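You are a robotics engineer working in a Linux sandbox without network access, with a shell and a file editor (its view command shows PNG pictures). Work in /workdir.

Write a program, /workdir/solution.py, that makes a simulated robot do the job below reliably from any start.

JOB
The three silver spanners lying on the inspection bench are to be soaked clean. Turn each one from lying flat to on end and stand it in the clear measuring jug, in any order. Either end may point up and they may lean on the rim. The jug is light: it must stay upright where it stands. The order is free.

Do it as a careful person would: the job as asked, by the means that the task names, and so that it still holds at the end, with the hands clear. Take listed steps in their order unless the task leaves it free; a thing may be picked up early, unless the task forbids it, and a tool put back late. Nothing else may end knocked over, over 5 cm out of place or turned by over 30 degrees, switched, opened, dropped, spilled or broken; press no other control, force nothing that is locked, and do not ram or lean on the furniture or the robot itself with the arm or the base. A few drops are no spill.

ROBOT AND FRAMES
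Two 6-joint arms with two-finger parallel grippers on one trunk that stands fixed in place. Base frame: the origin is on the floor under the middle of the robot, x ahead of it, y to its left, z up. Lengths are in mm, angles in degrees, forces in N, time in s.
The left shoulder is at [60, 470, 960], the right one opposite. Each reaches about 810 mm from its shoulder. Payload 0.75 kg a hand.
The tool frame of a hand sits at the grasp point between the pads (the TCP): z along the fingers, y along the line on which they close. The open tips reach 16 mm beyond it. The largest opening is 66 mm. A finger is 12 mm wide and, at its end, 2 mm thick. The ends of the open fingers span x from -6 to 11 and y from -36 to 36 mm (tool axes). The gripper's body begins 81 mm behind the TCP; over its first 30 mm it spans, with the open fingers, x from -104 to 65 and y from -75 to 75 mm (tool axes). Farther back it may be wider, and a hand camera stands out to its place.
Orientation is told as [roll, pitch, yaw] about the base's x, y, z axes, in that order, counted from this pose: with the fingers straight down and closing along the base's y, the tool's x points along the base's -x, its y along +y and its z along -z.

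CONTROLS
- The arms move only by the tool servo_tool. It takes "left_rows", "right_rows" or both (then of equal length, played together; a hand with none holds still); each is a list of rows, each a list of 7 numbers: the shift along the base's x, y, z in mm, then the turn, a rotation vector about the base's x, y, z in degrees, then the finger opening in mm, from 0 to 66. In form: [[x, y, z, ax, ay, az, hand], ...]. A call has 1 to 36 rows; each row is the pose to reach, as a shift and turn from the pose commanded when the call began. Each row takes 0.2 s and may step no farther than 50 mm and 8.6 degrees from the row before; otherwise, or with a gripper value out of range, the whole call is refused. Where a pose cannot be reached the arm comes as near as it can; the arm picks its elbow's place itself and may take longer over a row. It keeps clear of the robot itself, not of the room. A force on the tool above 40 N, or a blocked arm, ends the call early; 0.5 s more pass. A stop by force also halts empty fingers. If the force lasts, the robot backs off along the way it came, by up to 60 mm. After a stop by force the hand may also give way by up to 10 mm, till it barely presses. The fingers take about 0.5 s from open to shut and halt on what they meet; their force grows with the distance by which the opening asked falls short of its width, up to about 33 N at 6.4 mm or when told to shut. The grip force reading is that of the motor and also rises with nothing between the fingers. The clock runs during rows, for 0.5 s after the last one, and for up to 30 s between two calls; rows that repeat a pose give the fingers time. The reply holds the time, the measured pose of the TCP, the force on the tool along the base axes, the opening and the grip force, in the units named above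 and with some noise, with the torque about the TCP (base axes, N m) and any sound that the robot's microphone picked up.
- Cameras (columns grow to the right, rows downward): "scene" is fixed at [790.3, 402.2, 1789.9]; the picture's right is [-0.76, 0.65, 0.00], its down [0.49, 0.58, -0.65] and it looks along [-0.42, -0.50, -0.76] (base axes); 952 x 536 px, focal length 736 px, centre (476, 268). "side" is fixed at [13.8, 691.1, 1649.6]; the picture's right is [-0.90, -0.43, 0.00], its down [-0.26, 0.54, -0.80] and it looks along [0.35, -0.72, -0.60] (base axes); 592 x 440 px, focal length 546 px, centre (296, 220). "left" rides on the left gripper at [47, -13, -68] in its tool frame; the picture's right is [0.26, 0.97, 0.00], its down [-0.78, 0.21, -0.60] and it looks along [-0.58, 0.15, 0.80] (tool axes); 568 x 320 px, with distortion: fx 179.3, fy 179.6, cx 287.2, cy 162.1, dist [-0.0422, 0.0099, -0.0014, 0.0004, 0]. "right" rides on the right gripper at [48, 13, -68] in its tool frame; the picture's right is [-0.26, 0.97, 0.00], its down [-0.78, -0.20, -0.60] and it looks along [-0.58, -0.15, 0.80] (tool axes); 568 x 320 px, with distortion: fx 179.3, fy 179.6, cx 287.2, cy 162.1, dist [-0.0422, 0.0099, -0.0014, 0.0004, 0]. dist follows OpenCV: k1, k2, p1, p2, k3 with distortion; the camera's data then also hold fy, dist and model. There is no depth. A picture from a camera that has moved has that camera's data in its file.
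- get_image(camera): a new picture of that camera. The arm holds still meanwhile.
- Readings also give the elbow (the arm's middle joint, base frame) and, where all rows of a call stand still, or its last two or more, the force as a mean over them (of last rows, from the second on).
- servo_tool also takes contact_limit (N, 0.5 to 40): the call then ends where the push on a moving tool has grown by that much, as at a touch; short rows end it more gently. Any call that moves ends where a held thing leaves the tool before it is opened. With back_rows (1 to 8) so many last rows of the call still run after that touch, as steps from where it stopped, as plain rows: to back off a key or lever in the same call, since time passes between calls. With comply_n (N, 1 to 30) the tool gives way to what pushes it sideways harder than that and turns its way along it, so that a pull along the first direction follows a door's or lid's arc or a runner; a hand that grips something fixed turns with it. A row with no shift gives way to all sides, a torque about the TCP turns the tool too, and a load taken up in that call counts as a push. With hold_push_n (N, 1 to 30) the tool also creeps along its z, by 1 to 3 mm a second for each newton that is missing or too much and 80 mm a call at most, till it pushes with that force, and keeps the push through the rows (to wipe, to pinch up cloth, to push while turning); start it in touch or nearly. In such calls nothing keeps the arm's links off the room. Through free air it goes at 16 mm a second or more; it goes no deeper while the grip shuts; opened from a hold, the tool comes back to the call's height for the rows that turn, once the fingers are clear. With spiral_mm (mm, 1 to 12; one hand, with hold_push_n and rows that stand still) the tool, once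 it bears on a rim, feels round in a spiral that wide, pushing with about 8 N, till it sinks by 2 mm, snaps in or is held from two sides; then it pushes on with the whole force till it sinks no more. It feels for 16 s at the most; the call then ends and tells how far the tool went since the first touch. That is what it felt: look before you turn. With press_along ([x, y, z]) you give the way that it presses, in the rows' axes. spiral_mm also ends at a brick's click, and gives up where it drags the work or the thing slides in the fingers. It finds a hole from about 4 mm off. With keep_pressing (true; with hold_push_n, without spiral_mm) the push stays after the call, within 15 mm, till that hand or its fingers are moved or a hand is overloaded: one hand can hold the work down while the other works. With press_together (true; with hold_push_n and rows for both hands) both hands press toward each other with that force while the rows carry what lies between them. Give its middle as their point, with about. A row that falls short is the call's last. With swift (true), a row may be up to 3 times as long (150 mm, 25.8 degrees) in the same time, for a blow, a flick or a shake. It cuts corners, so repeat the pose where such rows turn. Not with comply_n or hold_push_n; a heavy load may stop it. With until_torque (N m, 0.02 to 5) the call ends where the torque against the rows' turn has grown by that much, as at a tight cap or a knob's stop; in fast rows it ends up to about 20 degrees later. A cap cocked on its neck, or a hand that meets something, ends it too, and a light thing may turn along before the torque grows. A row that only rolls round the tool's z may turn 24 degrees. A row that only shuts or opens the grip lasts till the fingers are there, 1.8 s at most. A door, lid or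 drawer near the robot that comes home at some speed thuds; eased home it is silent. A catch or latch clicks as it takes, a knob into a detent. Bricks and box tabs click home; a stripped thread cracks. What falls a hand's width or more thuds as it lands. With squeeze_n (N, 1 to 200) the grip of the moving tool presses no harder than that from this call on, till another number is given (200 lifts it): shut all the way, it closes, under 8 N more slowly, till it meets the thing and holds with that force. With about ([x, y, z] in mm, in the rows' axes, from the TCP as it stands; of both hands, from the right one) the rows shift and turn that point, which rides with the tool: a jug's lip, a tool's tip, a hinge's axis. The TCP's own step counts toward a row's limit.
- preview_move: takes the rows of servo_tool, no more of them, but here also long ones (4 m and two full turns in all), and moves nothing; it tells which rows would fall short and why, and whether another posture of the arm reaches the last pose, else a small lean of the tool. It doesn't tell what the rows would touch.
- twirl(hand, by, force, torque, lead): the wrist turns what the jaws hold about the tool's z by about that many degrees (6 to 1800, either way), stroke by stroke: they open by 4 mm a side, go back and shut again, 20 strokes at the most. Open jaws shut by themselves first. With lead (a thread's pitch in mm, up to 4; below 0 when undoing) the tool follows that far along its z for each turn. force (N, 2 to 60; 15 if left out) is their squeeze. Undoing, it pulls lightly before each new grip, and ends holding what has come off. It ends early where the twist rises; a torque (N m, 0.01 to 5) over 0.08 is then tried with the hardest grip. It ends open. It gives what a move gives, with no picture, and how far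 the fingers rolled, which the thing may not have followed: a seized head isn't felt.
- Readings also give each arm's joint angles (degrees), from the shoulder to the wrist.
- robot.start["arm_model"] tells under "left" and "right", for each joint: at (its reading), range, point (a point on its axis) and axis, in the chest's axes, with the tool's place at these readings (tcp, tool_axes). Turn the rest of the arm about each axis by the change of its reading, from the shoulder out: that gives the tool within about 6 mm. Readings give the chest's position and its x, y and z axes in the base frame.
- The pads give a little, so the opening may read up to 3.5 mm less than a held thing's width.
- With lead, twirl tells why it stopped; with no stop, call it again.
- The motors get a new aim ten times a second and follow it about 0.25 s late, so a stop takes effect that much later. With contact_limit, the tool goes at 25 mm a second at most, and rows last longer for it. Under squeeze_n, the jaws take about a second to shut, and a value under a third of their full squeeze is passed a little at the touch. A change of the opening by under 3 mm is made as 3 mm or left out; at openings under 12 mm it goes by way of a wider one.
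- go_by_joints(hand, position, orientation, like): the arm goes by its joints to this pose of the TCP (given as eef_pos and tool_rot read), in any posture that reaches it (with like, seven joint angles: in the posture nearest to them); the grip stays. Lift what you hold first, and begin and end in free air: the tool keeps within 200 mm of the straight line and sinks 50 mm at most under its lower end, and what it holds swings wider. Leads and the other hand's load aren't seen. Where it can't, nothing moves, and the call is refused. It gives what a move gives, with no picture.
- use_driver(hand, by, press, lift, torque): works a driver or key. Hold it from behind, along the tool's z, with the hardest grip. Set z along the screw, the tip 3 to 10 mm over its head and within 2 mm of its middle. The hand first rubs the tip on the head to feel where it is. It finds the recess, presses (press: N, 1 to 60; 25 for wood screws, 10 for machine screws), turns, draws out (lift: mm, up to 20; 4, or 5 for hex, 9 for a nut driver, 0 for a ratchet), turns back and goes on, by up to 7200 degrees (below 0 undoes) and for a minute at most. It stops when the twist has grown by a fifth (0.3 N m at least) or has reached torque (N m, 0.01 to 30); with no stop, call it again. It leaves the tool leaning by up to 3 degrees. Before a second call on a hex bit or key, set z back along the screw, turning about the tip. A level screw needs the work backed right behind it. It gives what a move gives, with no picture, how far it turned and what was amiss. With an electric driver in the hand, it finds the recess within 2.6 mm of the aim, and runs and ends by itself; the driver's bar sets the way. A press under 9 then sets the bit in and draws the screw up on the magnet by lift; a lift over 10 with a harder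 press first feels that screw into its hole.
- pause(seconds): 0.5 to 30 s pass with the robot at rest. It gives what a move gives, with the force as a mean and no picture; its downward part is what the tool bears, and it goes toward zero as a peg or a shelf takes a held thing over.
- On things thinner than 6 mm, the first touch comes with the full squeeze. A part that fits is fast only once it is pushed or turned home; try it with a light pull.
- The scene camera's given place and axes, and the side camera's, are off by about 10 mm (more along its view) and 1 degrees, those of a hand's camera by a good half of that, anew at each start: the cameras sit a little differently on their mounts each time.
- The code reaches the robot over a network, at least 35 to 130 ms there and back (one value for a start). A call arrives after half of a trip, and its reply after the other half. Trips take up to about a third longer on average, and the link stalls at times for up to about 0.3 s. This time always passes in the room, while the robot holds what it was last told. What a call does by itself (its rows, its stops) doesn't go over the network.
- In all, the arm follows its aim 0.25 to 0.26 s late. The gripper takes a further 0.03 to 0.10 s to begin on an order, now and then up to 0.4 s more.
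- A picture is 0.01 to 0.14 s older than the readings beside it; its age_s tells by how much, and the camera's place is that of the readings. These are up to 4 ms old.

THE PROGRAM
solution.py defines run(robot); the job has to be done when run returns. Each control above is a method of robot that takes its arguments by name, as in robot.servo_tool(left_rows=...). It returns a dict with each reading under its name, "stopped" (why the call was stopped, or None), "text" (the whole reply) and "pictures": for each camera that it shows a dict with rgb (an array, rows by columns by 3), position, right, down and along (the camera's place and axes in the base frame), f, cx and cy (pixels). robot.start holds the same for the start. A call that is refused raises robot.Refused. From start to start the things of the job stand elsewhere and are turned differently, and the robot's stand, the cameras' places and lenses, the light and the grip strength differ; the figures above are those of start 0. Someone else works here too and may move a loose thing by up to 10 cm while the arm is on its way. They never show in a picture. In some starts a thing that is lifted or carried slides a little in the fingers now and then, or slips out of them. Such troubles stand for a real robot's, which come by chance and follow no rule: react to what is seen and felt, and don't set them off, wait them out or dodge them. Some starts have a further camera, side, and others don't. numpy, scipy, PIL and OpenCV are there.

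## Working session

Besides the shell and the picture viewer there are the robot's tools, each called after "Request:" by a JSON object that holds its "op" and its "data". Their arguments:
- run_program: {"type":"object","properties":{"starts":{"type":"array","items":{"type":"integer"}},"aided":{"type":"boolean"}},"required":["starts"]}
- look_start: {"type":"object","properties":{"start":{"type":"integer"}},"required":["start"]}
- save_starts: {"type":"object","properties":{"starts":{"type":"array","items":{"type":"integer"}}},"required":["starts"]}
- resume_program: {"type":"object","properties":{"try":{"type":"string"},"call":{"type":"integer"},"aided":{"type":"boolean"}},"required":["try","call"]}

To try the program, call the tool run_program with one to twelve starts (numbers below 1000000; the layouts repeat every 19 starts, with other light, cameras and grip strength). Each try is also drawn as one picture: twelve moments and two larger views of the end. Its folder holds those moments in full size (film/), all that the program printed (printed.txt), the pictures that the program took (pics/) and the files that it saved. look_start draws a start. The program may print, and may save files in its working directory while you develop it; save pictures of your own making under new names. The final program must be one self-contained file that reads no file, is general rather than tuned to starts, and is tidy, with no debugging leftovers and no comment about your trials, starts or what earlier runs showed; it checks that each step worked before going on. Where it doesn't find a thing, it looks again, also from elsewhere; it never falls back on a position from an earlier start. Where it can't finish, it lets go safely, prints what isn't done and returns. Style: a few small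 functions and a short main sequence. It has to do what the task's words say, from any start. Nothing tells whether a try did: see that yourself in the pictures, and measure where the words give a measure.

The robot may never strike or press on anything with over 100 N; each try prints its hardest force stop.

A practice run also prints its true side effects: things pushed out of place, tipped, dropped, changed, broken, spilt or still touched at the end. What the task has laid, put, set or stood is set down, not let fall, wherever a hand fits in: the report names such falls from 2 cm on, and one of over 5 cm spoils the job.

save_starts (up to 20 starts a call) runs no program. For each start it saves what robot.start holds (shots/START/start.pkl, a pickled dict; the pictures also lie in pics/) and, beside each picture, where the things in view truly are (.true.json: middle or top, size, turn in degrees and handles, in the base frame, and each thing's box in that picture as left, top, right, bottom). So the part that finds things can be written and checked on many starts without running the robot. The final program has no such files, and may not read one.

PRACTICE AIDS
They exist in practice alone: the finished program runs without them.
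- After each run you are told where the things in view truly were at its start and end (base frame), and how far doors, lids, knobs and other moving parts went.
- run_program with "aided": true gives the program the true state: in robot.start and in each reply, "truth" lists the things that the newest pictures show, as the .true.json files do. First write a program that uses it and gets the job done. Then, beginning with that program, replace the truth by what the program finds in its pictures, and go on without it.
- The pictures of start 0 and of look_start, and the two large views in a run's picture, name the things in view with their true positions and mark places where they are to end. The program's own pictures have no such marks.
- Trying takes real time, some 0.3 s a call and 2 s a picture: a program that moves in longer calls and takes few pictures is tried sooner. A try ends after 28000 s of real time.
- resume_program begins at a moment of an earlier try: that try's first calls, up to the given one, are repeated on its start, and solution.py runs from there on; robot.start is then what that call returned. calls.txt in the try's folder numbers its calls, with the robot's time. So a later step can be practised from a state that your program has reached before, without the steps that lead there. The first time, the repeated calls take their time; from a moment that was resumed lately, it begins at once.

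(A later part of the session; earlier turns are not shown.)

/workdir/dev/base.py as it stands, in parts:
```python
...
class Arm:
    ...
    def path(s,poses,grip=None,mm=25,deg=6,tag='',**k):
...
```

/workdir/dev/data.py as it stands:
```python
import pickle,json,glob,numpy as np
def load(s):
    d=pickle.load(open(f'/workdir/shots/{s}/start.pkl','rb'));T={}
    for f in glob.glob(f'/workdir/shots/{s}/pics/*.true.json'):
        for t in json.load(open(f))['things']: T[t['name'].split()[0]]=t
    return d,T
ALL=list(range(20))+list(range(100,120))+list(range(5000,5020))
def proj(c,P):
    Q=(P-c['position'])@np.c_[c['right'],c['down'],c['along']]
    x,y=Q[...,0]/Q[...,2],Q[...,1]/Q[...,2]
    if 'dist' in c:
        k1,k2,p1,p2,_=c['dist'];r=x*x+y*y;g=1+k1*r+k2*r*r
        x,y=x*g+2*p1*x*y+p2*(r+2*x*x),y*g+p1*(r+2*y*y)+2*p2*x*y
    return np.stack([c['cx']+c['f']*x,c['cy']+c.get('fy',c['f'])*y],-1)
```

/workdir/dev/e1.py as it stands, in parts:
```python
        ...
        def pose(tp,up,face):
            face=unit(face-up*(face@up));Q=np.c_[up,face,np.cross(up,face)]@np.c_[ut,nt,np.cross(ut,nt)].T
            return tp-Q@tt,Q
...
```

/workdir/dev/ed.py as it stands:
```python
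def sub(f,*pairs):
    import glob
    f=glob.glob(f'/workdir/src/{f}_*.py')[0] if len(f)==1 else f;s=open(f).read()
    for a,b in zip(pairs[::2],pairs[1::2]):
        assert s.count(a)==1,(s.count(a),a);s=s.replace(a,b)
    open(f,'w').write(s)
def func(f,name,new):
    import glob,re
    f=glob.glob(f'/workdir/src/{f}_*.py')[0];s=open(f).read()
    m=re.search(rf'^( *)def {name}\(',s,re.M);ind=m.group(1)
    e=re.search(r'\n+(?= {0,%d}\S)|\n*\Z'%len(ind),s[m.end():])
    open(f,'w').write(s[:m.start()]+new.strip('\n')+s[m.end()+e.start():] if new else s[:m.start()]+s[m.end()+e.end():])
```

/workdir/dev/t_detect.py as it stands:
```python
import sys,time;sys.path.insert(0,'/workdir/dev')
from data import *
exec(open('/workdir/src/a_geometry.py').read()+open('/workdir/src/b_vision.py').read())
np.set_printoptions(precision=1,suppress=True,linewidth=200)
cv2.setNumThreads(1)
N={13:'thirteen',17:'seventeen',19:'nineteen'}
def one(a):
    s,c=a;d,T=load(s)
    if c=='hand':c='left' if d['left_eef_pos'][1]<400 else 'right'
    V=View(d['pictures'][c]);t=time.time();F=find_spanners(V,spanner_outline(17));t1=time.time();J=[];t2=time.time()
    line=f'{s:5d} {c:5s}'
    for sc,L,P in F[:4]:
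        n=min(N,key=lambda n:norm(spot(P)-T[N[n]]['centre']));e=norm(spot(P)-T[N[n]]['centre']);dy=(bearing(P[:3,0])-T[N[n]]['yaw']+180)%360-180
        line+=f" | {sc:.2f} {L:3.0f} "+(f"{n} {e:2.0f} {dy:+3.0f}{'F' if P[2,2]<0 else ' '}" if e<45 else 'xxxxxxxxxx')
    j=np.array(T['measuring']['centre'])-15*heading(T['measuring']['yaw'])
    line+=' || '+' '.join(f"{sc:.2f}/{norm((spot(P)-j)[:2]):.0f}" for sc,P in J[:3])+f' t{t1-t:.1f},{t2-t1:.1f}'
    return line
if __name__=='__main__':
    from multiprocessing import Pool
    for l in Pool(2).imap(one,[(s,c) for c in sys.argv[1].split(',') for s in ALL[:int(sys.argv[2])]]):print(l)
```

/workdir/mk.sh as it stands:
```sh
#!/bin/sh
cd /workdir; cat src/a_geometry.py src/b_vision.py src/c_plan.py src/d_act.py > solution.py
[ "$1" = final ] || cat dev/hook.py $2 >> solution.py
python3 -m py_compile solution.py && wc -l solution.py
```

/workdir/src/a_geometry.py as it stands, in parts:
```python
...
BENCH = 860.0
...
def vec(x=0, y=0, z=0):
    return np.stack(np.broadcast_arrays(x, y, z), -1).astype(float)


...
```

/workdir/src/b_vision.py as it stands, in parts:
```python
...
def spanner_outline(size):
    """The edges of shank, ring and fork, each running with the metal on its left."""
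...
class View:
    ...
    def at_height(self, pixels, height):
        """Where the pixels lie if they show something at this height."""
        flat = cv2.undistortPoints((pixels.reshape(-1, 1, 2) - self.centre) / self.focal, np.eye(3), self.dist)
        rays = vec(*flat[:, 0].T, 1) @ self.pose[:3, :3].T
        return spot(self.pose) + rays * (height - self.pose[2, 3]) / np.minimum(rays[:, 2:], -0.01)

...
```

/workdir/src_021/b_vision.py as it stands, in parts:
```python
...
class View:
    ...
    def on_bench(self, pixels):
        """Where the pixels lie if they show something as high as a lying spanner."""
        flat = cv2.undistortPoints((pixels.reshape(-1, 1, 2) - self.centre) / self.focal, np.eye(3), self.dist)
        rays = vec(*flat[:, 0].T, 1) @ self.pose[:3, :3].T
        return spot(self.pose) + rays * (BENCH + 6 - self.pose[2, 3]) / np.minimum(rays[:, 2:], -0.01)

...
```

```bash
cd /workdir; cat src/d_act.py; cat dev/hook.py
```

```text
# ---------------------------------------------------------------- moving

class Setback(Exception):
    """A step that did not work and is to be tried again."""


class Arm:
    """An arm with its hand camera. Moves count from the measured pose, which takes up the give of the soft joints."""

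    def __init__(self, robot, hand, world):
        self.robot, self.hand, self.world = robot, hand, world
        self.jaws, self.held, self.grip, self.origin, self.target = OPEN, None, None, None, None
        self.view = self.empty_view = self.mount = None
        self.mounts, self.way_out, self.sag = [], [], frame()
        self.read(robot.start)

    def read(self, reply):
        turn = euler("xyz", *reply[self.hand + "_tool_rot"]).as_rotvec(degrees=True)
        self.tool = frame(reply[self.hand + "_eef_pos"]) @ self.sag @ frame(turn=turn) @ frame(turn=vec(y=180))
        self.opening = reply[self.hand + "_opening"]

    def servo(self, rows, **options):
        rows = np.asarray(rows, float)
        aims = spot(self.tool) + rows[:, :3]
        try:
            reply = self.robot.servo_tool(**{self.hand + "_rows": rows.tolist()}, **options)
        except self.robot.Refused as refusal:
            raise Setback(refusal) from None
        self.read(reply)
        if self.held and self.opening < 1.2:
            self.note_loss()
            raise Setback("the spanner slipped out")
        if reply["stopped"]:
            self.world.bumps.append(aims[:norm(aims - spot(self.tool), axis=1).argmin() + 3][-1])
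            raise Setback(reply["stopped"])

    def note_loss(self):
        """A spanner that slipped out is sought where it came from; near the jug, it may have fallen in."""
        self.world.dropped.add(self.held)
        if self.target is not None:
            self.world.standing[self.held] = self.target
        self.world.lying[self.held], self.held = self.origin, None

    def play(self, poses):
        start = self.tool
        for i in range(0, len(poses), 36):
            self.servo([[*(spot(pose) - spot(start)), *turn_between(start, pose), self.jaws] for pose in poses[i:i + 36]])
            start = poses[i:i + 36][-1]

    def follow(self, route, step):
        effort = np.cumsum([max(norm(spot(b) - spot(a)) / step, norm(turn_between(a, b)) / 6) for a, b in zip(route, route[1:])])
        self.play(route[1:][np.searchsorted(effort, np.linspace(0, effort[-1], int(effort[-1]) + 2)[1:])])

    def glide(self, goal, step):
        part = np.linspace(0, 1, 200)[:, None]
        shift, turn = spot(goal) - spot(self.tool), turn_between(self.tool, goal)
        self.follow(frame(part * shift) @ about(spot(self.tool), part * turn) @ self.tool, step)

    def is_at(self, goal, within):
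        return norm(spot(goal) - spot(self.tool)) < within and norm(turn_between(self.tool, goal)) < min(0.7 * within, 10)

    def move(self, goal, step=12, within=5):
        """Goes straight to the goal and makes up for what friction leaves."""
        for _ in range(3):
            if not self.is_at(goal, within):
                self.glide(goal, step)

    def reach(self, goal, step=12, within=5):
        self.move(goal, step, within)
        if not self.is_at(goal, within + 15):
            raise Setback("the arm did not get there")

    def load(self):
        """Points of what the hand holds, in the tool's frame."""
        return place(inv(self.grip), fill(spanner_boxes(self.held), 25)) if self.held else np.array([FINGERTIP])

    def travel(self, goal):
        route = plan_route(self.world, self, goal)
        if route is None:
            self.world.bumps.append(spot(goal))
            raise Setback("there is no clear way")
        self.follow(route, 20 if self.held else 30)
        self.reach(goal, within=8)

    def withdraw(self):
        """Lets go of what is not to be held and leaves jug or bench by the way noted; only then do empty fingers open wide."""
        if not self.held and self.jaws == 0 and self.opening > 1.2:
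            self.set_jaws(min(self.opening + 14, 66))
        while self.way_out:
            self.reach(self.way_out[0], 8, 14)
            del self.way_out[0]
        if not self.held:
            self.set_jaws(OPEN)

    def set_jaws(self, opening):
        if opening != self.jaws:
            self.jaws = opening
            self.play([self.tool] * 2)

    def meets(self, goal, step, slack):
        """Sinks on toward the goal and tells whether something holds the hand up; if so, it takes the push off."""
        self.glide(raised(goal, min(self.tool[2, 3] - goal[2, 3], 0)), step)
        short = self.tool[2, 3] - goal[2, 3]
        if short > slack:
            self.glide(raised(self.tool, short + 1), 20)
        return short > slack

    def seat(self, goal):
        """Sinks to the goal or a little beyond till borne from below; tells whether it is."""
        return any(self.meets(raised(goal, -depth), 4, 4.5) for depth in (6, 12, 18, 24, 30))

    def pinch(self):
        """Feels for the bench and shuts the jaws with their tips kept lightly on it."""
        self.jaws = 0
        self.servo([[0, 0, 0, 0, 0, 0, jaws] for jaws in [OPEN] * 7 + [0] * 5], hold_push_n=3, press_along=[0, 0, -1])

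    def look(self):
        """The hand camera's view past fingers and load, placed by where it has seen the open fingertips."""
        self.view = view = take_view(self.robot, self.hand)
        if not self.held:
            self.empty_view = view
            if len(self.mounts) < 5:
                self.mounts.append(find_mount(view, self.tool, self.opening))
        self.mount = best_of(self.mounts + [(0.15, inv(self.tool) @ view.pose)])[1]
        view.pose, view.pivot = self.tool @ self.mount, spot(self.tool @ frame(vec(z=10)))
        if self.held:
            self.note_slide()
            for box in spanner_boxes(self.held):
                view.hide(self.tool @ inv(self.grip), fill([box], 1000))
        for side in (1, -1):
            view.hide(self.tool, (FINGER_SHADOW + vec(y=self.opening / 2)) * (1, side, 1))
        return view

    def note_slide(self):
        """Measures how the spanner lies in the fingers, between which it can slide and swing."""
        swings = about(vec(2, 0, 10), vec(y=[-8, 0, 8, 18, 28]))
        guesses = [*(self.tool @ swings @ inv(self.grip)), self.tool @ inv(self.grip) @ frame(turn=vec(180))]
        score, pose = best_of(fit_held(self.view, self.held, guess) for guess in guesses)
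        swing = norm(np.cross(pose[:3, 0], guesses[1][:3, 0]))
        if score > 0.14 + 0.05 * swing:
            self.grip = squared(inv(pose) @ self.tool)
        return score, pose


def take_view(robot, camera):
    return View(robot.get_image(camera=camera)["pictures"][camera])


# ---------------------------------------------------------------- keeping track

def note_spanners(world, view):
    """Tells the lying spanners in view apart, by their lengths and last places; gives their sizes."""
    found = [item for item in find_spanners(view, spanner_outline(17)) if not (world.standing and behind_jug(view, world.jug, item[2]))]
    found = [(length, pose) for i, (score, length, pose) in enumerate(found[:3]) if i < 3 - len(world.standing) or score > 0.8]

    def misfit(sizes):
        scales = np.array([length / LENGTHS[size] for size, (length, _) in zip(sizes, found)])
        moves = [min(norm(spot(pose) - spot(world.lying[size])), 60) if size in world.lying else 200 if size in world.standing else 40
                 for size, (_, pose) in zip(sizes, found)]
        return np.sum(((scales - scales.mean()) / 0.03) ** 2 + np.divide(moves, 30) ** 2) + ((scales.mean() - 1) / 0.06) ** 2

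    sizes = min(permutations(LENGTHS, len(found)), key=misfit) if found else ()
    seen = {size: pose for size, (length, pose) in zip(sizes, found) if abs(length / LENGTHS[size] - 1) < 0.15}
    kept = {size: old for size, old in world.lying.items() if not any(overlap(old, pose) for pose in seen.values())}
    world.lying = kept | seen
    return seen


def behind_jug(view, jug, pose):
    sight = np.linspace(spot(pose), spot(view.pose), 200) - spot(jug)
    return np.any((norm(sight[:, :2], axis=1) < JUG_FOOT) & (sight[:, 2] < JUG_HEIGHT + 20))


def note_jug(world, arm, least=0.18):
    """Finds the jug anew in the hand's view and tells whether it stands upright. Its axis shows how far the hand sags."""
    score, pose = fit_jug(arm.view, world.jug, 14, 2.5)
    if score < 0.25 and (moved := find_jug(arm.view, world.jug[:2, 3] + [[-130], [130]]))[0] > max(least, score) + 0.03:
        score, pose = moved
    score_upright, pose = fit_jug(arm.view, flat(pose, 0), 8, np.interp(score, (0.16, 0.26), (1, 2.5)))
    if max(score, score_upright) < least or abs(spot(inv(pose) @ arm.tool)[2] - arm.tool[2, 3] + BENCH) > 20:
        return False
    sag = np.degrees(np.cross(pose[:3, 2], vec(z=1)))
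    upright = about(spot(arm.tool), sag)
    arm.sag, arm.tool, arm.view.pose = frame(turn=sag) @ arm.sag, upright @ arm.tool, upright @ arm.view.pose
    world.jug = frame((*spot(upright @ pose)[:2], BENCH))
    return True


def check_jug(arm, world, tool):
    """Looks at the jug from one place after another till it is seen standing."""
    for lookout, least in zip(plan_jug_looks(world, arm, tool), (0.18, 0.16, 0.14)):
        arm.travel(lookout)
        arm.look()
        if note_jug(world, arm, least):
            return
    world.jug_lost = True
    raise Setback("the jug is not in sight")


def park(arm, inward=-15):
    """Folds the arm up high over its shoulder, away from the bench's things."""
    postures = grid([340, 400, 460], range(-60, 61, 15), [10, 20], [0], [100], [0])
    astray = abs(postures[:, 1] + inward * np.sign(SHOULDERS[arm.hand][1]))
    arm.travel(next(cheapest(arm.world, arm.hand, tool_at(arm.hand, postures), astray / 30 - postures[:, 0] / 200)))


def survey(robot, arms, world):
    """Looks the bench over with every camera; each time but the first from other places."""
    world.surveys += 1
    if world.surveys > 1:
        swings = dict(zip(SHOULDERS, LOOKOUTS[(world.surveys - 2) % len(LOOKOUTS)]))
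        for arm in sorted(arms, key=lambda arm: swings[arm.hand]):
            park(arm, swings[arm.hand])
    fixed = [take_view(robot, camera) for camera in ("scene", "side") if camera in robot.start["pictures"]]
    near = [arm.look() for arm in arms]
    if world.press is None:
        world.press = find_press(fixed + near)
    for views, least in ((fixed, 0.18), (near, 0.24)):
        score, jug = best_of(map(find_jug, views if world.jug_lost else []))
        if score > least:
            world.jug, world.jug_lost = frame((*spot(jug)[:2], BENCH)), False
    for i, view in enumerate(fixed + near):
        if i == 0 or len(world.lying) + len(world.standing) < len(LENGTHS):
            note_spanners(world, view)


# ---------------------------------------------------------------- the job

def choose(arms, world):
    """Looks at the next spanner from above, with the arm that suits it put first; gives (size, grip, where to lay it first or None)."""
    hand, size, grip, _ = plan_pick(world, [arm.hand for arm in arms])
    arms.sort(key=lambda arm: arm.hand != hand)
    arm, other = arms
    world.tries[size] += 1
    if min(norm((spot(other.tool) - spot(pose))[:2]) for pose in (world.lying[size], world.jug)) < 400:
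        park(other)
    for lookout in plan_looks(world, arm, size, grip, high=True):
        arm.travel(lookout)
        arm.look()
        note_jug(world, arm)
        seen = note_spanners(world, arm.view)
        for pose in (face_up(world.lying[size]) for size in seen):
            if len(world.places) < 4 and not any(overlap(pose, known) for known in world.places):
                world.places.append(pose)
        if size in seen:
            return plan_pick(world, [hand])[1:]
    world.lying.pop(size, None)
    raise Setback("the spanner is not where it was")


def grasp(arm, world, size, grip):
    """Checks the spanner's place from near, then sets the fingertips on the bench astride its shank and shuts them."""
    arm.travel(next(plan_looks(world, arm, size, grip, high=False)))
    score, seen = fit_lying(arm.look(), size, world.lying[size])
    if score < max(0.55 - 0.1 * world.tries[size], 0.2) or norm(spot(seen) - spot(world.lying[size])) > 30:
        raise Setback("the spanner has moved")
    spanner = world.lying[size] = flat(seen, 6)
    tool = face_up(spanner) @ grip
    arm.reach(raised(tool, 30))
    arm.way_out = [lifted(arm.hand, tool, 70)]
    arm.reach(raised(tool, 18), 6, 3)
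    arm.glide(raised(tool, -2), 4)
    if fit_astride(arm.look(), size, spanner)[0] < 0.21 - 0.04 * world.tries[size]:
        raise Setback("the spanner is not between the fingers as planned")
    arm.pinch()
    if not 1.2 < arm.opening < 1.2 * size + 1:
        raise Setback("the fingers missed the shank")
    arm.held, arm.grip, arm.origin, arm.target = size, inv(spanner) @ tool, world.lying.pop(size), None
    world.standing.pop(size, None)
    world.dropped.discard(size)
    world.tries[size], world.snags, world.surveys = 0, [], 1


def lay_down(arm, world, goal):
    """Carries the spanner low to a place on the bench and lets go. One that is held on its edge is rolled over first."""
    tool = goal @ arm.grip
    if arm.tool[2, 3] < BENCH + 40:
        arm.move(raised(arm.tool, 18), 8)
    else:
        arm.travel(lifted(arm.hand, tool, 70))
    arm.way_out, arm.target = [lifted(arm.hand, tool, 70)], None
    arm.reach(raised(tool, 24), 8)
    arm.seat(tool)
    if arm.opening < 8:
        rolled = raised(about(spot(goal), np.outer([30, -30], goal[:3, 0])) @ arm.tool, 10)
        arm.move(rolled[world.cost(arm.hand, rolled).argmin()])
    world.lying[arm.held], arm.held = goal, None
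    arm.withdraw()


def line_up(arm, world):
    """Turns the held spanner on end beside the jug, looks at both, and brings it over the mouth; gives the way in."""
    if arm.tool[2, 3] < BENCH + 120:
        arm.move(lifted(arm.hand, arm.tool, 60), within=30)
    arm.look()
    before = spot(world.jug)
    check_jug(arm, world, plan_stand(world, arm.hand, arm.held, arm.grip)[1][-2] @ arm.grip)
    if norm(spot(world.jug) - before) > 45:
        raise Setback("the jug has moved")
    cost, way = plan_stand(world, arm.hand, arm.held, arm.grip, arm.tool)
    if cost > 50 * 2 ** world.regrips:
        world.regrips += 1
        lay_down(arm, world, arm.origin)
        raise Setback("the hand would not fit into the jug with that grip")
    arm.target = way[-1]
    arm.travel(world.jug @ way[0] @ arm.grip)
    arm.look()
    return plan_stand(world, arm.hand, arm.held, arm.grip, arm.tool)[1]


def lower(arm, world, way):
    """Lowers the spanner into the jug and tells whether it is felt on the floor."""
    over, *descent, floor, _ = (world.jug @ pose @ arm.grip for pose in way)
    arm.reach(over, 10)
    arm.way_out = [over]
    arm.glide(descent[0], 10)
    for tool in descent:
        if arm.meets(tool, 10, 28) or not arm.is_at(tool, 5) and arm.meets(tool, 10, 10):
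            return False
    return arm.seat(floor) and arm.tool[2, 3] < floor[2, 3] + 16 + 4 * len(world.snags)


def stand(arm, world, way):
    """Stands the spanner on the jug's floor, lets it lean on the rim and draws the hand out."""
    if not lower(arm, world, way):
        world.snags.append(spot(world.jug @ way[-2])[:2])
        raise Setback("the spanner did not reach the jug's floor")
    world.standing[arm.held], arm.held = way[-1], None
    arm.way_out = [raised(arm.tool, up) @ frame(vec(z=-back)) for up, back in ((35, 12), (60, 100))]
    arm.withdraw()
    check_jug(arm, world, arm.tool)


def next_step(robot, arms, world, last):
    arm = arms[0]
    arm.withdraw()
    if arm.held:
        world.tries[arm.held] += 1
        if last or world.jug_lost or world.tries[arm.held] > 4 or arm.opening < 8:
            lay_down(arm, world, arm.origin)
        else:
            stand(arm, world, line_up(arm, world))
    elif last:
        return True
    elif world.lying and not world.jug_lost and (world.press is not None or world.surveys > 3):
        size, grip, goal = choose(arms, world)
        grasp(arms[0], world, size, grip)
        if goal is not None:
            lay_down(arms[0], world, goal @ grip @ inv(arms[0].grip))
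    else:
        survey(robot, arms, world)
        return not world.missing() or world.surveys > len(LOOKOUTS) and (world.jug_lost or not world.lying)


def run(robot):
    world = World()
    arms = sorted((Arm(robot, hand, world) for hand in SHOULDERS), key=lambda arm: abs(arm.tool[1, 3]))
    for steps_left in range(STEPS, 0, -1):
        try:
            if next_step(robot, arms, world, last=steps_left <= 4 or len(world.bumps) >= BUMPS):
                break
        except Setback as setback:
            print("Trying again:", setback)
    for part in world.missing():
        print("Not done:", part)

# ---- dev hooks
import pickle,builtins,time as _time,sys as _sys,traceback as _tb
np.set_printoptions(precision=1,suppress=True,linewidth=220)
_OUT=open('out.txt','w');_LOG=[];_T={};_S={'n':0,'t':0}
def print(*a): builtins.print(*a,file=_OUT,flush=True)
_N={13:'thirteen',17:'seventeen',19:'nineteen'}
def _who():
    f=_sys._getframe(2);o=[]
    while f and f.f_code.co_name not in('run',):
        if f.f_code.co_name not in('play','follow','w','<dictcomp>','servo','move','glide','meets','<genexpr>'):o.append(f.f_code.co_name)
        f=f.f_back
    return '/'.join(o[::-1][-2:])
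def _truth(r):
    t=r.get('truth')
    if not t:return ''
    t=t['things'] if isinstance(t,dict) else t;o=''
    for x in t:
        k=x['name'].replace('oil ','oil').split()[0];old=_T.get(k);_T[k]=x
        if 'tilt' in x and k!='steel' and old and (norm(np.subtract(old['centre'],x['centre']))>1.2 or abs(old['tilt']-x['tilt'])>1):o+=f" [{k[:5]} {np.int32(x['centre'])} y{x['yaw']:.0f} t{x['tilt']} z{x['foot_top_z'][0]-860:.0f}]"
    return o
class _Proxy:
    def __init__(s,r):s.r=r;s.start=r.start;s.Refused=r.Refused;_truth(r.start)
    def servo_tool(s,**k):
        r=s.r.servo_tool(**k);h='left' if 'left_rows' in k else 'right';_S['n']+=1;rows=k[h+'_rows']
        print(f"  #{_S['n']} {r['t']:.0f}s {_who()} {h[0]} n{len(rows)} d{np.int32(np.round(rows[-1]))} p{np.int32(np.round(r[h+'_eef_pos']))} F{np.int32(r[h+'_ft_force'])} o{r[h+'_opening']}",r['stopped'] or '',_truth(r))
        return r
    def get_image(s,camera):
        r=s.r.get_image(camera=camera);_S['n']+=1;print(f"  #{_S['n']} pic {camera}",_truth(r));return r
def _wrap(name,after,owner=None):
    f=getattr(owner,name) if owner else globals()[name]
    def w(*a,**k):
        t=_time.process_time();r=f(*a,**k);m=after(r,*a,**k)
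        if m:print(f'{name}: {m} ({_time.process_time()-t:.1f}s)')
        return r
    setattr(owner,name,w) if owner else globals().__setitem__(name,w)
def _look(v,arm,picture=None):
    import copy
    v.id=len(_LOG);_LOG.append(dict(pic=v.lens,pose=v.pose,tool=arm.tool,hand=arm.hand,open=arm.opening,held=arm.held,grip=arm.grip,truth=dict(_T),world=copy.deepcopy(arm.world.__dict__),who=_who(),n=_S['n']))
    if arm.held:print(f"note_grip: v{v.id} {_S['fs'][0]:.2f} {_g(inv(_S['fs'][1])@arm.tool)} true {spot(arm.grip@inv(arm.tool)@frame(_T[_N[arm.held]]['centre'])) if _T else ''}")
    return f"view {v.id} {arm.hand} q{posture(arm.hand,arm.tool).round()}"+(f" mount {arm.mounts[-1][0]:.2f} {spot(arm.mounts[-1][1])}" if v.id<6 and arm.mounts else '')
_wrap('look',_look,Arm)
def _tj():
    J=_T.get('measuring');return np.array(J['centre'])-15*heading(J['yaw'])-vec(z=72) if J else 0
_wrap('note_jug',lambda r,w,v,*a:_S.__setitem__('jz',v.tool[2,3]-860-spot(inv(_S['fj'][1])@_LOG[-1]['tool'])[2]) or f"{r} {spot(w.jug)-_tj()} score {_S['fj'][0]:.2f} z {_S['jz']:.0f} sag {np.degrees(v.sag[:2,2])}")
_wrap('fit_jug',lambda r,*a:_S.__setitem__('fj',r))
_wrap('note_slide',lambda r,*a:_S.__setitem__('fs',r),Arm)
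_wrap('fit_lying',lambda r,v,n,P,*a,**k:f"{r[0]:.2f} shift {spot(inv(face_up(P))@r[1])} turn {turn_between(P,r[1])} err {spot(r[1])-(_T[_N[n]]['centre'] if _N[n] in _T else 0)}")
_wrap('fit_astride',lambda r,v,n,P:f'{r[0]:.2f} {spot(inv(P)@r[1])}')
_wrap('find_spanners',lambda r,*a:_S.__setitem__('found',r))
_wrap('note_spanners',lambda r,w,v,*a:' '.join(f"{s:.2f}/{l:.0f}" for s,l,_ in _S['found'])+' -> '+' '.join(f"{n}:{spot(w.lying[n])-(_T[_N[n]]['centre'] if _N[n] in _T else 0)} y{bearing(w.lying[n][:3,0]):.0f}{'F' if w.lying[n][2,2]<0 else ''}" for n in r))
def _g(G):return f"tip{place(G,np.array([FINGERTIP]))[0]} lean{np.degrees(np.arcsin(G[2,0]*np.sign(G[2,2]))):.0f} az{bearing(G[:3,0]):.0f} side{np.degrees(G[2,1]):.0f}"
_wrap('plan_pick',lambda r,*a:r and f"{r[0]} {r[1]} {_g(r[2])} {'' if r[3] is None else 'drag to '+str(spot(r[3]))}")
def _ps(r,W,h,n,G,*a):
    c,way=r;P=frame(spot(W.jug))@way[-2];fan=bearing(spot(W.jug)-SHOULDERS[h]);up=P[:3,0]*np.sign(P[2,0]);foot=frame(turn=vec(z=-fan))[:3,:3]@(spot(way[-2])-up*LENGTHS[n]/2)
    return a and f"{c:.1f} foot{foot[:2].round()} lean{np.degrees(np.arccos(up[2])):.0f} az{bearing(up)-fan:.0f} tool{bearing((P@G)[:3,2])-fan:.0f} q{posture(h,P@G).round()} entry{posture(h,frame(spot(W.jug))@way[0]@G).round()} centre {spot(way[-2])+_tj()}"
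_wrap('plan_stand',_ps)
def _seat(r,arm,goal):
    if arm.held and _who().endswith('lower'):
        T=_T.get(_N[arm.held]);a=arm.look();f=fit_jug(a,arm.world.jug,8,2.5)
        return f"{r} high {arm.tool[2,3]-goal[2,3]:.0f} true {T['foot_top_z'][0]-860 if T else 0} jugz {_S.get('jz',0):.0f} inside score {f[0]:.2f} {spot(f[1])-spot(arm.world.jug)}"
_wrap('seat',_seat,Arm)
_run=run
def run(robot):
    try:_run(_Proxy(robot))
    except Exception:print(_tb.format_exc());builtins.print('CRASH')
    finally:pickle.dump(_LOG,open('log.pkl','wb'))
```

```bash
cd /workdir; diff src_021/b_vision.py src/b_vision.py; cat dev/ed.py; cat lg.sh; grep -n "find_spanners\|at_height\|on_bench" -r src dev/*.py | head -30
```

```text
27a28,33
> def edge_outline(size):
>     """The bright upper edge of a spanner that has come to rest on the other one; its faces mirror the bench."""
>     cuts = LENGTHS[size] * np.array([-0.45, -0.15, 0.15, 0.45])
>     return [np.concatenate([strokes(vec(ends, -2.5 * side, size)[::side], 5) for side in (1, -1)]) for ends in zip(cuts, cuts[1:])]
> 
> 
58,59c64,65
<         self.green = (2 * green - red - blue) / (red + green + blue + 60)
<         self.colour = np.dstack([np.log(self.grey + 8) / 0.2, self.green / 0.012])
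---
>         self.green = (2 * green - red - blue) / (red + green + blue + 60) / 0.012
>         self.colour = np.dstack([np.log(self.grey + 8) / 0.2, self.green])
82,83c88,89
<     def on_bench(self, pixels):
<         """Where the pixels lie if they show something as high as a lying spanner."""
---
>     def at_height(self, pixels, height):
>         """Where the pixels lie if they show something at this height."""
86c92
<         return spot(self.pose) + rays * (BENCH + 6 - self.pose[2, 3]) / np.minimum(rays[:, 2:], -0.01)
---
>         return spot(self.pose) + rays * (height - self.pose[2, 3]) / np.minimum(rays[:, 2:], -0.01)
89c95
<         """For each pose and part: how well steel inside the outline stands out from an even, greener ground."""
---
>         """For each pose and part: how well steel inside the outline stands out from the pale green bench."""
97c103
<         steel = np.clip(0.6 - np.mean(np.tanh(inside[..., 1]), 1, keepdims=True), 0, 1)
---
>         steel = np.clip(0.6 - np.mean(np.tanh(inside[..., 1]), 1, keepdims=True), 0, 1) * (ground[:, :1, 1] < PRESS_GREEN)
131,133c137,138
< def find_spanners(view):
<     """Things that look like lying spanners, as (score, length, pose), the best first."""
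<     outline = spanner_outline(17)
---
> def find_spanners(view, outline):
>     """Things on the bench that are shaped like this outline of the middle spanner, as (score, length, pose), the best first."""
144c149,150
<     ends = view.on_bench(np.zeros(4) if lines is None else lines).reshape(-1, 2, 3)
---
>     rise = outline[0][0, 0, 2]
>     ends = view.at_height(np.zeros(4) if lines is None else lines, BENCH + 6 + rise).reshape(-1, 2, 3) - vec(z=rise)
189a196,203
> def fit_astride(view, size, pose):
>     """Fits the shank and the nearer head of a spanner that lies between the open fingers."""
>     eye = spot(inv(pose) @ view.pose)
>     shank, ring, fork = silhouette(size, eye)
>     blurs = (8, 6, 6, 4, 4, 3, 3, 2, 2, 2, 1.5, 1.5, 1, 1, 1)
>     return fit(view, pose, [shank, fork if eye[0] > 0 else ring], (7, 6, 3, 1, 3, 3), blurs, strict=0.9, count=500)
> 
> 
213c227
<     votes = [np.float32(np.where(view.green > 0.11, 1, -0.7 * (view.grey > 70)))[::4, ::4].copy() for view in views]
---
>     votes = [np.float32(np.where(view.green > PRESS_GREEN, 1, -0.7 * (view.grey > 70)))[::4, ::4].copy() for view in views]
219c233
<     def covered(poses, _):
---
>     def covered(poses):
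228a243,246
>     def refined(seed):
>         x, score = search(lambda x, _: covered(seed @ frame(x * (1, 1, 0), x * (0, 0, 1))), (60, 60, 30), (2, 2, 1, 1, 1, 1), 200)
>         return score, seed @ frame(x * (1, 1, 0), x * (0, 0, 1))
> 
230,232c248,249
<     for seed in best_apart(frame(vec(x, y, BENCH), vec(z=yaw)), on_green, 1, 0):
<         x, _ = search(lambda x, _: covered(seed @ frame(x * (1, 1, 0), x * (0, 0, 1)), _), (60, 60, 150), (2, 2, 1, 1, 1, 1), 700)
<         return seed @ frame(x * (1, 1, 0), x * (0, 0, 1))
---
>     seeds = best_apart(frame(vec(x, y, BENCH), vec(z=yaw)), on_green, 1, 0)
>     return best_of(refined(seed @ frame(turn=vec(z=yaw))) for seed in seeds for yaw in (0, 90, 180, 270))[1]
def sub(f,*pairs):
    import glob
    f=glob.glob(f'/workdir/src/{f}_*.py')[0] if len(f)==1 else f;s=open(f).read()
    for a,b in zip(pairs[::2],pairs[1::2]):
        assert s.count(a)==1,(s.count(a),a);s=s.replace(a,b)
    open(f,'w').write(s)
def func(f,name,new):
    import glob,re
    f=glob.glob(f'/workdir/src/{f}_*.py')[0];s=open(f).read()
    m=re.search(rf'^( *)def {name}\(',s,re.M);ind=m.group(1)
    e=re.search(r'\n+(?= {0,%d}\S)|\n*\Z'%len(ind),s[m.end():])
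    open(f,'w').write(s[:m.start()]+new.strip('\n')+s[m.end()+e.start():] if new else s[:m.start()]+s[m.end()+e.end():])
#!/bin/sh
for f in /workdir/runs/$1*/out.txt; do echo "== $f"; grep -E -e '^(Trying|Trace|  File|[A-Za-z]*Error|Not|seat:)' -e 'measu' -e 'stopped' -e 'note_jug: False' -e 'withdraw/set_jaws.* t[0-9]{2,3} z' -e "${2:-XXX}" $f | grep -v -e 'again: the spanner slipped' -e 'again: stopped' | sed -E 's/ \([0-9.]+s\)//; s/ +/ /g; s/\[ /[/g; s/ [lr] n[0-9]+ d\[[^]]*\] p\[[^]]*\] F\[[^]]*\]//; s/; the commanded pose is now the measured one//; s/ entry\[.*//; s/stopped in row.*held thing left the tool/SLIP/; s/ inside score.*//; s/ 0\. -6\. \]/]/; s/ side0//; s/^plan_//' | uniq | cut -c1-170; done
src/b_vision.py:88:    def at_height(self, pixels, height):
src/b_vision.py:137:def find_spanners(view, outline):
src/b_vision.py:150:    ends = view.at_height(np.zeros(4) if lines is None else lines, BENCH + 6 + rise).reshape(-1, 2, 3) - vec(z=rise)
src/d_act.py:153:    found = [item for item in find_spanners(view, spanner_outline(17)) if not (world.standing and behind_jug(view, world.jug, item[2]))]
dev/hook.py:50:_wrap('find_spanners',lambda r,*a:_S.__setitem__('found',r))
dev/t_detect.py:10:    V=View(d['pictures'][c]);t=time.time();F=find_spanners(V,spanner_outline(17));t1=time.time();J=[];t2=time.time()
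dev/t_edge2.py:5:      for s,l,P in find_spanners(V,ol):
dev/t_edge2.py:10:    for V in views():print([f'{s:.2f} {l:.0f} {(spot(P)-spot(C))[:2].round()} {bearing(P[:3,0])%180:.0f}' for s,l,P in find_spanners(V,edge_outline(17))])
dev/t_j3.py:10:for s,l,P in find_spanners(V):draw(im,V,P,spanner_outline(13),(0,0,255))
```

```bash
cd /workdir; cat > /tmp/e.py <<'E'
import sys;sys.path.insert(0,'/workdir/dev')
from ed import *
func('b','edge_outline','')
sub('b','''    def at_height(self, pixels, height):
        """Where the pixels lie if they show something at this height."""''','''    def on_bench(self, pixels):
        """Where the pixels lie if they show something as high as a lying spanner."""''',
'rays * (height - self.pose[2, 3])','rays * (BENCH + 6 - self.pose[2, 3])',
'''def find_spanners(view, outline):
    """Things on the bench that are shaped like this outline of the middle spanner, as (score, length, pose), the best first."""
''','''def find_spanners(view):
    """Things that look like lying spanners, as (score, length, pose), the best first."""
    outline = spanner_outline(17)
''',
'''    rise = outline[0][0, 0, 2]
    ends = view.at_height(np.zeros(4) if lines is None else lines, BENCH + 6 + rise).reshape(-1, 2, 3) - vec(z=rise)''',
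'''    ends = view.on_bench(np.zeros(4) if lines is None else lines).reshape(-1, 2, 3)''')
sub('d','find_spanners(view, spanner_outline(17))','find_spanners(view)')
sub('/workdir/dev/t_detect.py','find_spanners(V,spanner_outline(17))','find_spanners(V)')
E
python3 /tmp/e.py; ./mk.sh
```

```text
1079 solution.py
```

Request:
{"op": "run_program", "data": {"starts": [4,9,11,15,17,18], "aided": true}}

```text
start 4: the program ran to its end; ended at 243 s after 131 calls; force stops 0; side effects: none; picture: runs/024_start4/film.png
truly, at the start (base frame, mm): nineteen millimetre spanner middle [490.0, 50.0, 865.0], turned -90.0 degrees; measuring jug middle [615.0, 10.0, 932.0], turned 0.0 degrees; seventeen millimetre spanner middle [430.0, 50.0, 865.0], turned -90.0 degrees; thirteen millimetre spanner middle [370.0, 50.0, 864.0], turned -90.0 degrees; press ram middle [460.0, 300.0, 1052.0], slid to -0.0 (shut 0.0, open 60.0); press lever middle [502.0, 356.0, 1180.0], turned to -0.0 degrees (shut 0.0, open 100.0)
truly, at the end (base frame, mm): nineteen millimetre spanner middle [605.0, -3.0, 959.0], turned 151.0 degrees; measuring jug middle [612.0, 5.0, 932.0], turned -1.0 degrees; seventeen millimetre spanner middle [606.0, -18.0, 954.0], turned 142.0 degrees; thirteen millimetre spanner middle [608.0, 7.0, 939.0], turned 138.0 degrees; press lever middle [502.0, 356.0, 1180.0], turned to -0.0 degrees (shut 0.0, open 100.0); press ram middle [460.0, 300.0, 1052.0], slid to -0.0 (shut 0.0, open 60.0); oil can middle [460.0, 600.0, 953.0], turned -15.0 degrees
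truly, parts that move: press ram slides from 0 (shut) to 60 (open) mm: -0 at the start, -0 to -0 on the way, -0 at the end; press lever turns from 0 (shut) to 100 (open) degrees: -0 at the start, -0 to -0 on the way, -0 at the end; jaw drawer slides from 0 (shut) to 380 (open) mm: 0 at the start, 0 to 0 on the way, 0 at the end

start 9: the program ran to its end; ended at 398 s after 195 calls; force stops 0; side effects: none; picture: runs/024_start9/film.png
truly, at the start (base frame, mm): nineteen millimetre spanner middle [390.0, -50.0, 865.0], turned -90.0 degrees; measuring jug middle [515.0, -90.0, 932.0], turned 0.0 degrees; seventeen millimetre spanner middle [330.0, -50.0, 865.0], turned -90.0 degrees; thirteen millimetre spanner middle [270.0, -50.0, 864.0], turned -90.0 degrees; press lever middle [402.0, 256.0, 1180.0], turned to -0.0 degrees (shut 0.0, open 100.0); oil can middle [360.0, 500.0, 953.0], turned -15.0 degrees; press ram middle [360.0, 200.0, 1052.0], slid to -0.0 (shut 0.0, open 60.0); oil pad tin middle [535.0, 510.0, 870.0], turned -90.0 degrees; rubber stamp middle [550.0, 380.0, 899.0], turned -10.0 degrees; degreaser spray bottle trigger middle [680.0, 551.0, 1040.0], turned to -0.0 degrees (shut 0.0, open 20.0); steel end plug middle [495.0, 265.0, 871.0], turned 50.0 degrees
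truly, at the end (base frame, mm): nineteen millimetre spanner middle [511.0, -88.0, 960.0], turned 21.0 degrees; measuring jug middle [515.0, -97.0, 932.0], turned 8.0 degrees; seventeen millimetre spanner middle [516.0, -94.0, 951.0], turned 46.0 degrees; thirteen millimetre spanner middle [501.0, -71.0, 946.0], turned 70.0 degrees; press lever middle [402.0, 256.0, 1180.0], turned to -0.0 degrees (shut 0.0, open 100.0); oil can middle [360.0, 500.0, 953.0], turned -15.0 degrees; press ram middle [360.0, 200.0, 1052.0], slid to -0.0 (shut 0.0, open 60.0); oil pad tin middle [535.0, 510.0, 870.0], turned -90.0 degrees; rubber stamp middle [550.0, 380.0, 899.0], turned -10.0 degrees; degreaser spray bottle trigger middle [680.0, 551.0, 1040.0], turned to -0.0 degrees (shut 0.0, open 20.0); steel end plug middle [495.0, 265.0, 871.0], turned 50.0 degrees
truly, parts that move: press lever turns from 0 (shut) to 100 (open) degrees: -0 at the start, -0 to -0 on the way, -0 at the end; press ram slides from 0 (shut) to 60 (open) mm: -0 at the start, -0 to -0 on the way, -0 at the end; degreaser spray bottle trigger turns from 0 (shut) to 20 (open) degrees: -0 at the start, -0 to -0 on the way, -0 at the end; jaw drawer slides from 0 (shut) to 380 (open) mm: 0 at the start, 0 to 0 on the way, 0 at the end

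start 11: the program ran to its end; ended at 292 s after 153 calls; force stops 0; side effects: none; picture: runs/024_start11/film.png
truly, at the start (base frame, mm): nineteen millimetre spanner middle [390.0, 0.0, 865.0], turned -90.0 degrees; measuring jug middle [515.0, -40.0, 932.0], turned 0.0 degrees; seventeen millimetre spanner middle [330.0, 0.0, 865.0], turned -90.0 degrees; thirteen millimetre spanner middle [270.0, 0.0, 864.0], turned -90.0 degrees; press lever middle [402.0, 306.0, 1180.0], turned to -0.0 degrees (shut 0.0, open 100.0); press ram middle [360.0, 250.0, 1052.0], slid to -0.0 (shut 0.0, open 60.0); oil can middle [360.0, 550.0, 953.0], turned -15.0 degrees; rubber stamp middle [550.0, 430.0, 899.0], turned -10.0 degrees; steel end plug middle [495.0, 315.0, 871.0], turned 50.0 degrees; oil pad tin middle [535.0, 560.0, 870.0], turned -90.0 degrees; degreaser spray bottle trigger middle [680.0, 601.0, 1040.0], turned to -0.0 degrees (shut 0.0, open 20.0); steel end plug middle [510.0, 240.0, 871.0], turned -20.0 degrees
truly, at the end (base frame, mm): nineteen millimetre spanner middle [504.0, -65.0, 957.0], turned 141.0 degrees; measuring jug middle [513.0, -43.0, 932.0], turned 1.0 degrees; seventeen millimetre spanner middle [517.0, -43.0, 953.0], turned 44.0 degrees; thirteen millimetre spanner middle [510.0, -34.0, 942.0], turned 52.0 degrees; press lever middle [402.0, 306.0, 1180.0], turned to -0.0 degrees (shut 0.0, open 100.0); press ram middle [360.0, 250.0, 1052.0], slid to -0.0 (shut 0.0, open 60.0); oil can middle [360.0, 550.0, 953.0], turned -15.0 degrees
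truly, parts that move: press lever turns from 0 (shut) to 100 (open) degrees: -0 at the start, -0 to -0 on the way, -0 at the end; press ram slides from 0 (shut) to 60 (open) mm: -0 at the start, -0 to -0 on the way, -0 at the end; degreaser spray bottle trigger turns from 0 (shut) to 20 (open) degrees: -0 at the start, -0 to -0 on the way, -0 at the end; jaw drawer slides from 0 (shut) to 380 (open) mm: 0 at the start, 0 to 0 on the way, 0 at the end

start 15: the program ran to its end; ended at 286 s after 151 calls; force stops 0; side effects: none; picture: runs/024_start15/film.png
truly, at the start (base frame, mm): nineteen millimetre spanner middle [440.0, -50.0, 865.0], turned -90.0 degrees; measuring jug middle [565.0, -90.0, 932.0], turned 0.0 degrees; seventeen millimetre spanner middle [380.0, -50.0, 865.0], turned -90.0 degrees; thirteen millimetre spanner middle [320.0, -50.0, 864.0], turned -90.0 degrees; press lever middle [452.0, 256.0, 1180.0], turned to -0.0 degrees (shut 0.0, open 100.0); oil can middle [410.0, 500.0, 953.0], turned -15.0 degrees; press ram middle [410.0, 200.0, 1052.0], slid to -0.0 (shut 0.0, open 60.0); oil pad tin middle [585.0, 510.0, 870.0], turned -90.0 degrees; rubber stamp middle [600.0, 380.0, 899.0], turned -10.0 degrees
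truly, at the end (base frame, mm): nineteen millimetre spanner middle [563.0, -85.0, 959.0], turned 25.0 degrees; measuring jug middle [564.0, -90.0, 932.0], turned 0.0 degrees; seventeen millimetre spanner middle [572.0, -91.0, 953.0], turned 36.0 degrees; thirteen millimetre spanner middle [555.0, -62.0, 947.0], turned 59.0 degrees; press lever middle [452.0, 256.0, 1180.0], turned to -0.0 degrees (shut 0.0, open 100.0); oil can middle [410.0, 500.0, 953.0], turned -15.0 degrees; press ram middle [410.0, 200.0, 1052.0], slid to -0.0 (shut 0.0, open 60.0)
truly, parts that move: press lever turns from 0 (shut) to 100 (open) degrees: -0 at the start, -0 to -0 on the way, -0 at the end; press ram slides from 0 (shut) to 60 (open) mm: -0 at the start, -0 to -0 on the way, -0 at the end; jaw drawer slides from 0 (shut) to 380 (open) mm: 0 at the start, 0 to 0 on the way, 0 at the end

start 17: the program ran to its end; ended at 300 s after 157 calls; force stops 0; side effects: none; picture: runs/024_start17/film.png
truly, at the start (base frame, mm): nineteen millimetre spanner middle [440.0, -50.0, 865.0], turned -90.0 degrees; measuring jug middle [565.0, -90.0, 932.0], turned 0.0 degrees; seventeen millimetre spanner middle [380.0, -50.0, 865.0], turned -90.0 degrees; thirteen millimetre spanner middle [320.0, -50.0, 864.0], turned -90.0 degrees; press lever middle [452.0, 256.0, 1180.0], turned to -0.0 degrees (shut 0.0, open 100.0); oil can middle [410.0, 500.0, 953.0], turned -15.0 degrees; press ram middle [410.0, 200.0, 1052.0], slid to -0.0 (shut 0.0, open 60.0); oil pad tin middle [585.0, 510.0, 870.0], turned -90.0 degrees; rubber stamp middle [600.0, 380.0, 899.0], turned -10.0 degrees
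truly, at the end (base frame, mm): nineteen millimetre spanner middle [553.0, -70.0, 969.0], turned 148.0 degrees; measuring jug middle [557.0, -87.0, 932.0], turned -6.0 degrees; seventeen millimetre spanner middle [554.0, -82.0, 952.0], turned 32.0 degrees; thirteen millimetre spanner middle [549.0, -75.0, 940.0], turned 13.0 degrees; press lever middle [452.0, 256.0, 1180.0], turned to -0.0 degrees (shut 0.0, open 100.0); press ram middle [410.0, 200.0, 1052.0], slid to -0.0 (shut 0.0, open 60.0); oil can middle [410.0, 500.0, 953.0], turned -15.0 degrees
truly, parts that move: press lever turns from 0 (shut) to 100 (open) degrees: -0 at the start, -0 to -0 on the way, -0 at the end; press ram slides from 0 (shut) to 60 (open) mm: -0 at the start, -0 to -0 on the way, -0 at the end; jaw drawer slides from 0 (shut) to 380 (open) mm: 0 at the start, 0 to 0 on the way, 0 at the end; toggle clamp bar turns from -3 (shut) to 100 (open) degrees: 81.1 at the start, 81.1 to 81.1 on the way, 81.1 at the end

start 18: the program ran to its end; ended at 323 s after 169 calls; force stops 1, the hardest at 40 N; side effects: none; picture: runs/024_start18/film.png
truly, at the start (base frame, mm): nineteen millimetre spanner middle [390.0, 150.0, 865.0], turned -90.0 degrees; measuring jug middle [515.0, 110.0, 932.0], turned 0.0 degrees; seventeen millimetre spanner middle [330.0, 150.0, 865.0], turned -90.0 degrees; thirteen millimetre spanner middle [270.0, 150.0, 864.0], turned -90.0 degrees; press ram middle [360.0, 400.0, 1052.0], slid to -0.0 (shut 0.0, open 60.0); press lever middle [402.0, 456.0, 1180.0], turned to -0.0 degrees (shut 0.0, open 100.0); steel end plug middle [500.0, 320.0, 871.0], turned -90.0 degrees; steel end plug middle [510.0, 390.0, 871.0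], turned -20.0 degrees; steel end plug middle [495.0, 465.0, 871.0], turned 50.0 degrees
truly, at the end (base frame, mm): nineteen millimetre spanner middle [518.0, 104.0, 957.0], turned 141.0 degrees; measuring jug middle [514.0, 109.0, 932.0], turned 1.0 degrees; seventeen millimetre spanner middle [505.0, 91.0, 951.0], turned 130.0 degrees; thirteen millimetre spanner middle [529.0, 114.0, 947.0], turned -14.0 degrees; press lever middle [402.0, 456.0, 1180.0], turned to -0.0 degrees (shut 0.0, open 100.0); press ram middle [360.0, 400.0, 1052.0], slid to -0.0 (shut 0.0, open 60.0); oil can middle [360.0, 700.0, 953.0], turned -15.0 degrees
truly, parts that move: press ram slides from 0 (shut) to 60 (open) mm: -0 at the start, -0 to -0 on the way, -0 at the end; press lever turns from 0 (shut) to 100 (open) degrees: -0 at the start, -0 to -0 on the way, -0 at the end; jaw drawer slides from 0 (shut) to 380 (open) mm: 0 at the start, 0 to 0 on the way, 0 at the end
```

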